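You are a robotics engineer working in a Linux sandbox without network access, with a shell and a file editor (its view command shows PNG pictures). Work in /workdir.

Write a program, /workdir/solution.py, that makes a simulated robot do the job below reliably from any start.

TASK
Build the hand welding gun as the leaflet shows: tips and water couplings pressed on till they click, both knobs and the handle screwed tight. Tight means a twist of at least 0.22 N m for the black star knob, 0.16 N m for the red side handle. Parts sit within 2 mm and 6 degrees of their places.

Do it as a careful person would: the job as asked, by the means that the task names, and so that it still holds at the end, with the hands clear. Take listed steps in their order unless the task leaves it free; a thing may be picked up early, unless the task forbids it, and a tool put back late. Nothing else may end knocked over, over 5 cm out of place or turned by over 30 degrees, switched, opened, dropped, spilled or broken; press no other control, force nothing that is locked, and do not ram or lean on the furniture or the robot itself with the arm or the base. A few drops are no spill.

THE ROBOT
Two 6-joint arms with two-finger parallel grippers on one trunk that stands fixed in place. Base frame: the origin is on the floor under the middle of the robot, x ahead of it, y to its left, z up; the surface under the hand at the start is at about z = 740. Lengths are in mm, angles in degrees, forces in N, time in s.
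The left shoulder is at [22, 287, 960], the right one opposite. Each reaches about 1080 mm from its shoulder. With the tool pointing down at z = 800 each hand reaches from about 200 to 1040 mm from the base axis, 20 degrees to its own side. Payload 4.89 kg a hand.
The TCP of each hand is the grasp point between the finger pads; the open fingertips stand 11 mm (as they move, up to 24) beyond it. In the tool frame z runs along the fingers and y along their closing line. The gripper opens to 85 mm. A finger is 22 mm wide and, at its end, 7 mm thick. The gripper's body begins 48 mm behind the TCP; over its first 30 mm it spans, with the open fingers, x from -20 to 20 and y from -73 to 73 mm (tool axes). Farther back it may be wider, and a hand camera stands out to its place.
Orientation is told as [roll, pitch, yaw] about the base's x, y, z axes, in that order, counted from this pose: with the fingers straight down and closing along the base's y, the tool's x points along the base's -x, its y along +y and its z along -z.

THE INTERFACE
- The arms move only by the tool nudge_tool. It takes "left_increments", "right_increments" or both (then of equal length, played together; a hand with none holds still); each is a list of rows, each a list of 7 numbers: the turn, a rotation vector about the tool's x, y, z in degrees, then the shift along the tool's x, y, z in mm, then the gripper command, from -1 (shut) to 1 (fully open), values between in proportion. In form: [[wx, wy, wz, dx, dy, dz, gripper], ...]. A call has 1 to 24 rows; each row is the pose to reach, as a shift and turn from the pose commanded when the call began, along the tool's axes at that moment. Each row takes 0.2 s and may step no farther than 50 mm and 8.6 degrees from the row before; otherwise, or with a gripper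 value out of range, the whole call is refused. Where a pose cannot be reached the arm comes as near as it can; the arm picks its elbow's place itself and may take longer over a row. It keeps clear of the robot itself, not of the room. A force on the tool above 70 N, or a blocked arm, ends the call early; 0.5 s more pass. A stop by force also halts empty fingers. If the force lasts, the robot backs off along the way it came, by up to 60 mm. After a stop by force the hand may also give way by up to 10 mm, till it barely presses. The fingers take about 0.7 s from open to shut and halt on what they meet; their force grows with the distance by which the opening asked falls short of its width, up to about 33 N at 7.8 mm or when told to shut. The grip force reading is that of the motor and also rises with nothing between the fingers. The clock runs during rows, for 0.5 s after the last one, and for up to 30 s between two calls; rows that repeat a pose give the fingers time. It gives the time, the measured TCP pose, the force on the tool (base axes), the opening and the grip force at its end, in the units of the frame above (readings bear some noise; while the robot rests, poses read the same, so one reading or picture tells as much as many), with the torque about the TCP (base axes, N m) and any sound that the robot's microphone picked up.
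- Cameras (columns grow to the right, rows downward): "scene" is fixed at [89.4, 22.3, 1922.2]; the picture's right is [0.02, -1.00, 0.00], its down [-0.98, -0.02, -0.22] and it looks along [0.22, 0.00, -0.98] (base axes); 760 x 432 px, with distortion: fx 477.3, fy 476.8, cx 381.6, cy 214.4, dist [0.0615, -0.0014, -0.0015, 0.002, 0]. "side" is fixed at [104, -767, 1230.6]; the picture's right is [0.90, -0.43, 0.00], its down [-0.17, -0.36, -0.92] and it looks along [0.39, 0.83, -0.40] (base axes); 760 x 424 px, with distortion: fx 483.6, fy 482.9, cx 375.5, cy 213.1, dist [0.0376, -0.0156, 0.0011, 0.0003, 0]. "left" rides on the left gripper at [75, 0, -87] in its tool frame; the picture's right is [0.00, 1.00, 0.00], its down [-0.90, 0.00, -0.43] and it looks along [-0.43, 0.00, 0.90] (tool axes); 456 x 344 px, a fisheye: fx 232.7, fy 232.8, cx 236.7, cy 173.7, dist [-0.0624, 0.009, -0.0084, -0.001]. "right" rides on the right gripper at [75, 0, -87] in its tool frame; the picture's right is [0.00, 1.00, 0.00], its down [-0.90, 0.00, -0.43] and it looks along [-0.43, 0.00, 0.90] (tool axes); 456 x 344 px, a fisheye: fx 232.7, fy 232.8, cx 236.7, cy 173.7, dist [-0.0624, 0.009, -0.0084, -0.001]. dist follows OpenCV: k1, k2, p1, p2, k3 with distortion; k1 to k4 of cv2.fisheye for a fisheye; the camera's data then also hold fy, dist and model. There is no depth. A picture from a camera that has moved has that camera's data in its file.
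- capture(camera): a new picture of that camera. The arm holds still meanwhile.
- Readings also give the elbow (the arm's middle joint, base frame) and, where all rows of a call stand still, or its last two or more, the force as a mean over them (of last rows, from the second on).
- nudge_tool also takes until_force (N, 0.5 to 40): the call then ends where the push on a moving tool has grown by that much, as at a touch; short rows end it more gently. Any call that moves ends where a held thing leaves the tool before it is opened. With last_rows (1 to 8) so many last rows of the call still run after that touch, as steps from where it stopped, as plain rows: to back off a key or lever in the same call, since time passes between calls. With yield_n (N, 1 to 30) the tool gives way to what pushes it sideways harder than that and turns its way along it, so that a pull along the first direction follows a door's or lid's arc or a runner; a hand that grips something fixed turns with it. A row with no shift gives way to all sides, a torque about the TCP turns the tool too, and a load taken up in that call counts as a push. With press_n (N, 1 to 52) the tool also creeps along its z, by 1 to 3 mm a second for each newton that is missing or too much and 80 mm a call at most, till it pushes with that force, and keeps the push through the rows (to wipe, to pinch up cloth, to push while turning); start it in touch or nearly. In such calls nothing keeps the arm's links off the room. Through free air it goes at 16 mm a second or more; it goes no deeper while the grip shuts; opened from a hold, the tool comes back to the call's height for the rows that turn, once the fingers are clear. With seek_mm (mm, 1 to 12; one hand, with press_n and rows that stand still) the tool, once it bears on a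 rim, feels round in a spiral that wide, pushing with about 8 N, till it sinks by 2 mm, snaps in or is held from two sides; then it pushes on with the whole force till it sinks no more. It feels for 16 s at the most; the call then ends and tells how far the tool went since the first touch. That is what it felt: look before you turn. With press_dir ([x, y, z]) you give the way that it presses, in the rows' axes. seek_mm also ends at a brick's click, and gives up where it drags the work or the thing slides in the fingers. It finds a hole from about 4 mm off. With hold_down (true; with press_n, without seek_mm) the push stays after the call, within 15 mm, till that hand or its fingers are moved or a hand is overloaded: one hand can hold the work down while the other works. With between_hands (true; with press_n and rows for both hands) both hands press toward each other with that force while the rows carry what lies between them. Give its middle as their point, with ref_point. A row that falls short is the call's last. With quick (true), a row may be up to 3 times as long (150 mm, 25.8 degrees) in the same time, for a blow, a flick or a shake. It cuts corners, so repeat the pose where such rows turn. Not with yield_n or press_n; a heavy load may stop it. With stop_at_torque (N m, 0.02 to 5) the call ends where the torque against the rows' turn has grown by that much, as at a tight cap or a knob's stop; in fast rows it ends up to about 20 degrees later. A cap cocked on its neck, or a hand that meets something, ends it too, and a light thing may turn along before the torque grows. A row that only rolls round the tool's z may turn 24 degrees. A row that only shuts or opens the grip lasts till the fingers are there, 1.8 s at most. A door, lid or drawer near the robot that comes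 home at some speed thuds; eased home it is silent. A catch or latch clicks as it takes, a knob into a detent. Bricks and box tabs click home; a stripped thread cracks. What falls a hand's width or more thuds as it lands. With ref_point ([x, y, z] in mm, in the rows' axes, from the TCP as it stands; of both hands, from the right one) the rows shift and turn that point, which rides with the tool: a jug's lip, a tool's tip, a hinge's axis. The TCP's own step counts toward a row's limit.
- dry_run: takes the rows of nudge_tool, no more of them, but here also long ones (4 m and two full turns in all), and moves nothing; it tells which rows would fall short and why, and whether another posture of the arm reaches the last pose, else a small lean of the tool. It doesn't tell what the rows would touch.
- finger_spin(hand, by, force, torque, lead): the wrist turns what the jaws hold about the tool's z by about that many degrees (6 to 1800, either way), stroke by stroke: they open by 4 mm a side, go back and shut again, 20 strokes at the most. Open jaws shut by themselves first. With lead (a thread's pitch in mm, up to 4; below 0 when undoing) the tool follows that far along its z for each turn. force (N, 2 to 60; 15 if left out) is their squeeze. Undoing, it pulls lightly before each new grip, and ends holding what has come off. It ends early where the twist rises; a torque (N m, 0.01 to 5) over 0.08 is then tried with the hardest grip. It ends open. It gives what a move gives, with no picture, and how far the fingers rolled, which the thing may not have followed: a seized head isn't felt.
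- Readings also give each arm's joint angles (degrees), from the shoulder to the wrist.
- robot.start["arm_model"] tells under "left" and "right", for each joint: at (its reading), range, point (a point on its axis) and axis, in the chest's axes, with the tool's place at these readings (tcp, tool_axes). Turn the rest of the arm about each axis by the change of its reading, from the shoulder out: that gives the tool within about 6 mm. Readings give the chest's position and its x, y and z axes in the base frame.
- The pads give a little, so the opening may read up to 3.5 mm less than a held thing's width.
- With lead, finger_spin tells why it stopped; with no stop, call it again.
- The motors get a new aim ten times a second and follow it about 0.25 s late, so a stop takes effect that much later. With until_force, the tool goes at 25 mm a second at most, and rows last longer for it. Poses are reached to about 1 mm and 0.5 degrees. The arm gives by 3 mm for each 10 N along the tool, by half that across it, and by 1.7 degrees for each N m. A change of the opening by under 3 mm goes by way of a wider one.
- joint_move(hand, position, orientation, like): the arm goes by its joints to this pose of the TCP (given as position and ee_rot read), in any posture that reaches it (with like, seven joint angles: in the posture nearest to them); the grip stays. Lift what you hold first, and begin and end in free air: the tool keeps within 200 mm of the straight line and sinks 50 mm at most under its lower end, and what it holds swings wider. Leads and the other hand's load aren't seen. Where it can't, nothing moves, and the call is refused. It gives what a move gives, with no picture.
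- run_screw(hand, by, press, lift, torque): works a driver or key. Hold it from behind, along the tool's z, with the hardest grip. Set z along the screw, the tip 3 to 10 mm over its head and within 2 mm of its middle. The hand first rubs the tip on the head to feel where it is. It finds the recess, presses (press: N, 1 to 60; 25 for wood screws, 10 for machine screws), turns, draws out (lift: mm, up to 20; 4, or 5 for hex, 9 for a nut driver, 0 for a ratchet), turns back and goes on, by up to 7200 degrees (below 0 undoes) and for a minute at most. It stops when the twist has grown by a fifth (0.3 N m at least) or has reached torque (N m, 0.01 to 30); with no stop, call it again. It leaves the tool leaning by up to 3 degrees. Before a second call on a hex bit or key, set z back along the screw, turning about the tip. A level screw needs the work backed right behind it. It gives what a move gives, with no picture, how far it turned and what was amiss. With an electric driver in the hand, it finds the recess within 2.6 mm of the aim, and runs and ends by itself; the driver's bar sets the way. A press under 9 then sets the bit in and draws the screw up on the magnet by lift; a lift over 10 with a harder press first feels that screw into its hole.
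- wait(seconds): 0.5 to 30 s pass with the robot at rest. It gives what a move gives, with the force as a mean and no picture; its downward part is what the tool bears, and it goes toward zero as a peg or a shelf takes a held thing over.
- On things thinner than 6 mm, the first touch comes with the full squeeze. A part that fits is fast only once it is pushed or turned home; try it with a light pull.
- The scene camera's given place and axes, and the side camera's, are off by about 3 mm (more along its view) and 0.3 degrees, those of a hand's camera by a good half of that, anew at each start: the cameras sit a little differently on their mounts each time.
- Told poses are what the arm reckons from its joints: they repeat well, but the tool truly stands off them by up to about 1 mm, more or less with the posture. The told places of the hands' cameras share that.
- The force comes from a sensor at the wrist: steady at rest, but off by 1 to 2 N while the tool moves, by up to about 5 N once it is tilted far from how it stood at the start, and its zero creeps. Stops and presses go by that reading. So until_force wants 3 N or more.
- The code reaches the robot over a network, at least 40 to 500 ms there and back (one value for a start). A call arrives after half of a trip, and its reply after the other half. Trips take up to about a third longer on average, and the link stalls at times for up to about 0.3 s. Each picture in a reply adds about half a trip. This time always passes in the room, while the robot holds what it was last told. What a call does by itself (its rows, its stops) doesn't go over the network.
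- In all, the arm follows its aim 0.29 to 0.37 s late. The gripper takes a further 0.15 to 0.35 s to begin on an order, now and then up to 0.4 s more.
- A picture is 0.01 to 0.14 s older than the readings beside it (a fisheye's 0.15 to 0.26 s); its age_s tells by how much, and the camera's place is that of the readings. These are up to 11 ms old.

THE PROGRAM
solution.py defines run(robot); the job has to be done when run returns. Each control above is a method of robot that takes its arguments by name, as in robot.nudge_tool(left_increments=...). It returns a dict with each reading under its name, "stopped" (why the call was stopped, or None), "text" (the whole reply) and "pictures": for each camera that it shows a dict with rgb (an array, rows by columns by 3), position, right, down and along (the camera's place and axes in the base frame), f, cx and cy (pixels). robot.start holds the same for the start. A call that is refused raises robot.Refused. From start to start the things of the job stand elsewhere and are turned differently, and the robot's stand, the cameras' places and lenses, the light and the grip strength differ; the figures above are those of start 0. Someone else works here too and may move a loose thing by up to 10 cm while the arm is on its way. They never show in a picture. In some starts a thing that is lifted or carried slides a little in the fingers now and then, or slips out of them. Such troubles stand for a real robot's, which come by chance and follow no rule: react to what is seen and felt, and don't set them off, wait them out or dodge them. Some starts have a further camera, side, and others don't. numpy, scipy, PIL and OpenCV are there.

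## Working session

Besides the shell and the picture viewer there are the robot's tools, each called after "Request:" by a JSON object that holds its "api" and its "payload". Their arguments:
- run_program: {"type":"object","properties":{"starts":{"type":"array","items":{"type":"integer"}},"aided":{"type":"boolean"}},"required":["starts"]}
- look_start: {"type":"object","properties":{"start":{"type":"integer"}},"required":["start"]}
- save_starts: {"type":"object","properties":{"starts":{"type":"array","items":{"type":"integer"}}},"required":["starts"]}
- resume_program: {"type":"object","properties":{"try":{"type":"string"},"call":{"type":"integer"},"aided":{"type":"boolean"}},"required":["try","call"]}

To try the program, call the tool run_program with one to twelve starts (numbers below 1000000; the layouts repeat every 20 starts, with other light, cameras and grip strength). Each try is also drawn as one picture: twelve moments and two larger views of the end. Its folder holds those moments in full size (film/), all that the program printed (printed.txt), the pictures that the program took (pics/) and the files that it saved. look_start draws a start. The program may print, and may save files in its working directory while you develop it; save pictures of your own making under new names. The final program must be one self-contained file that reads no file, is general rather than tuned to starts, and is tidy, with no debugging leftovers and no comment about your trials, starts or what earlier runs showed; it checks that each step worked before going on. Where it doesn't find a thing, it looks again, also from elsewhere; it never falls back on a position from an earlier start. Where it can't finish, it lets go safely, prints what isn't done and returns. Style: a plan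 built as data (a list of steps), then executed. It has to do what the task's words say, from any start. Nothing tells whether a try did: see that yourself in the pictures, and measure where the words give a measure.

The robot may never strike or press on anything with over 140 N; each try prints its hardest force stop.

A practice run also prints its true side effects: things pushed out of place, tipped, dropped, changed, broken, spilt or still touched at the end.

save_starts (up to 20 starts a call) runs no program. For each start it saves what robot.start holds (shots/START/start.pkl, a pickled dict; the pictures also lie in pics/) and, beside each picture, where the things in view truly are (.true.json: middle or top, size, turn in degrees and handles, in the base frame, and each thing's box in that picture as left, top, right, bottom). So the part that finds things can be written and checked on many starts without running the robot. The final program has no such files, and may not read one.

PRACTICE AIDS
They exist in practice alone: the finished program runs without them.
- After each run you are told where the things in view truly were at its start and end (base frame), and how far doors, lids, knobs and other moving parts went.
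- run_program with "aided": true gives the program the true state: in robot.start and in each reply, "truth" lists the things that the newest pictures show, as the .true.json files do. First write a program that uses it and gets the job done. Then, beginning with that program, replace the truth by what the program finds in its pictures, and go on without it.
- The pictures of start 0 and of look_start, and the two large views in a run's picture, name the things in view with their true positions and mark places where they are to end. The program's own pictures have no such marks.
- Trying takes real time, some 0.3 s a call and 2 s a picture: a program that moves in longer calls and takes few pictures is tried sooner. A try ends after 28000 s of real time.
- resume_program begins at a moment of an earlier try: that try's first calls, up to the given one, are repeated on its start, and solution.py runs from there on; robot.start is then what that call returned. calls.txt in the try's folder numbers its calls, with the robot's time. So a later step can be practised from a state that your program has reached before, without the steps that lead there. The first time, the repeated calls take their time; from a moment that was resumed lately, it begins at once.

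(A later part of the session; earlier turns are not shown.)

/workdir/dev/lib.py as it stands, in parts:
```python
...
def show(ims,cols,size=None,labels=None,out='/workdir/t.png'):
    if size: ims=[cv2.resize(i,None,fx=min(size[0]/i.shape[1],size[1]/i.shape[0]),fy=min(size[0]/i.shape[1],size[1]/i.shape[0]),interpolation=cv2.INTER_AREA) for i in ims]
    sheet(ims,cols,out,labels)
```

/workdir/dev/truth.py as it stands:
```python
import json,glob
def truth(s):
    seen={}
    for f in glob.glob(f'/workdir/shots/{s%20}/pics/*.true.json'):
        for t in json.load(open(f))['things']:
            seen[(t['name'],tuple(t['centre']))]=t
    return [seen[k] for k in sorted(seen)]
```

View /workdir/t.png

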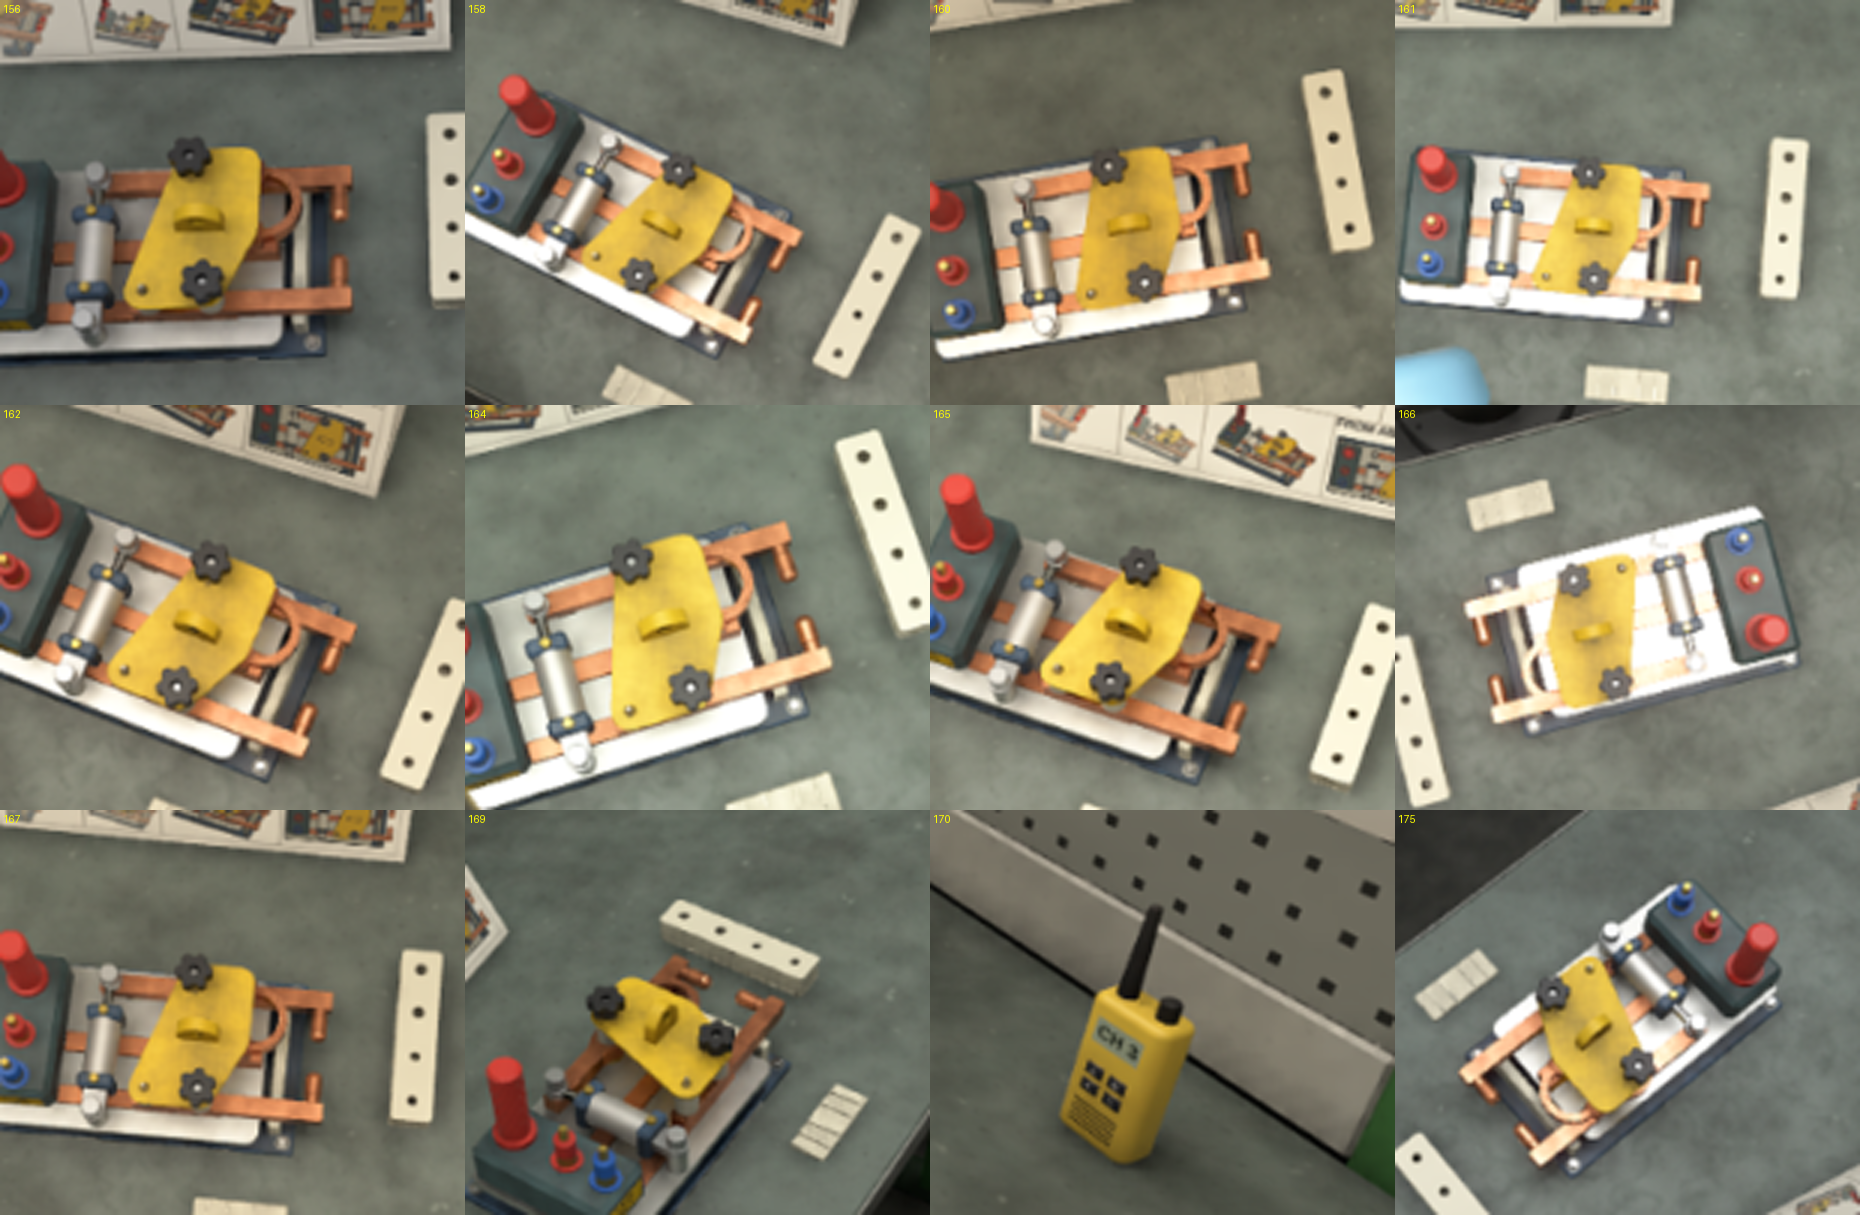

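```bash
cd /workdir/dev; python3 - <<'E'
from lib import *
from PIL import Image
ims=[cv2.resize(np.array(Image.open(sorted(glob.glob(f'/workdir/runs/034_start{s}/film/*'))[-1]).convert('RGB')),None,fx=1.5,fy=1.5,interpolation=cv2.INTER_CUBIC) for s in (170,164)]
show(ims,2,labels=[170,164])
E
grep -n -i "start [0-9]\|trial\|earlier run\|debug\|TODO" ../solution.py
```

```text
(no output)
```

View /workdir/t.png

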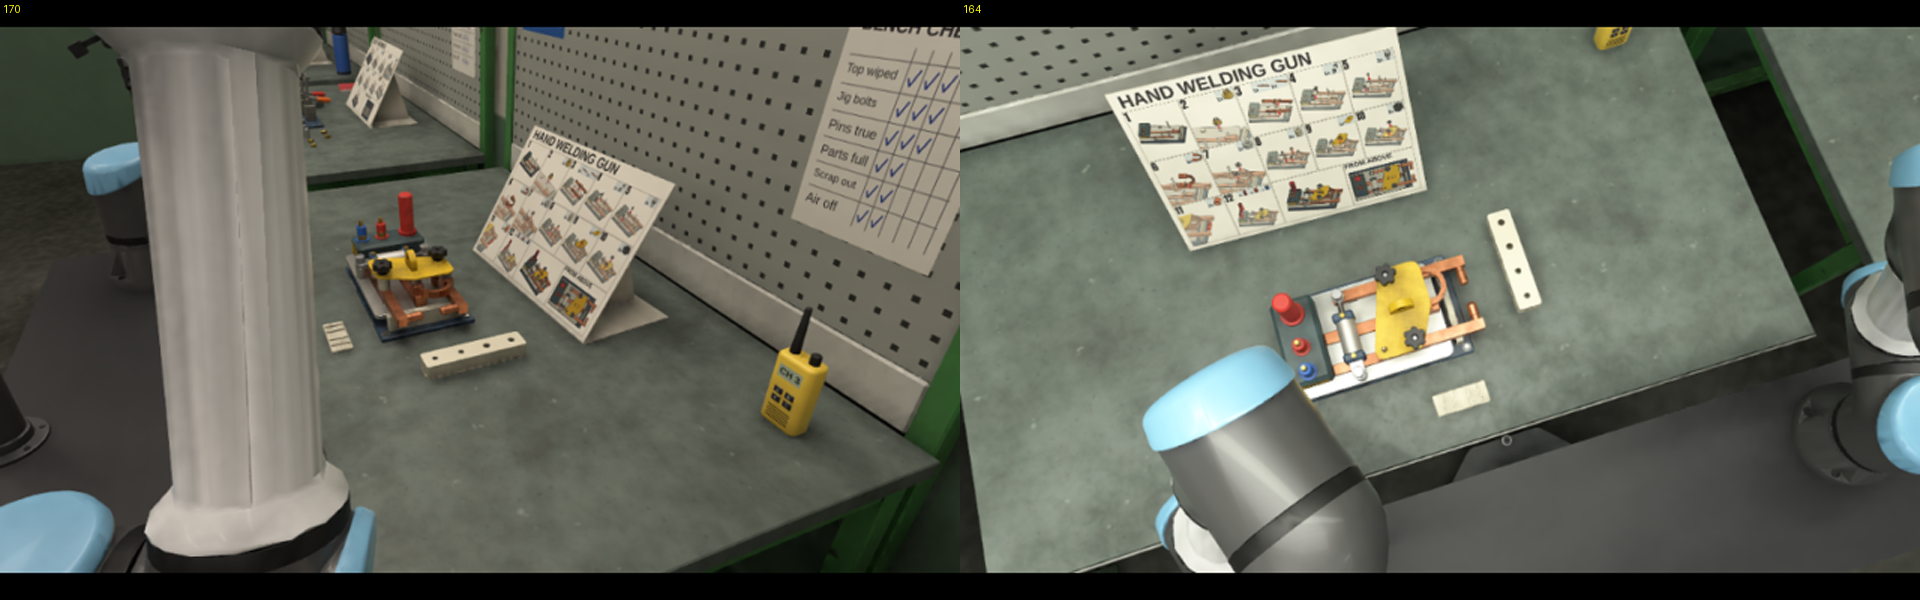

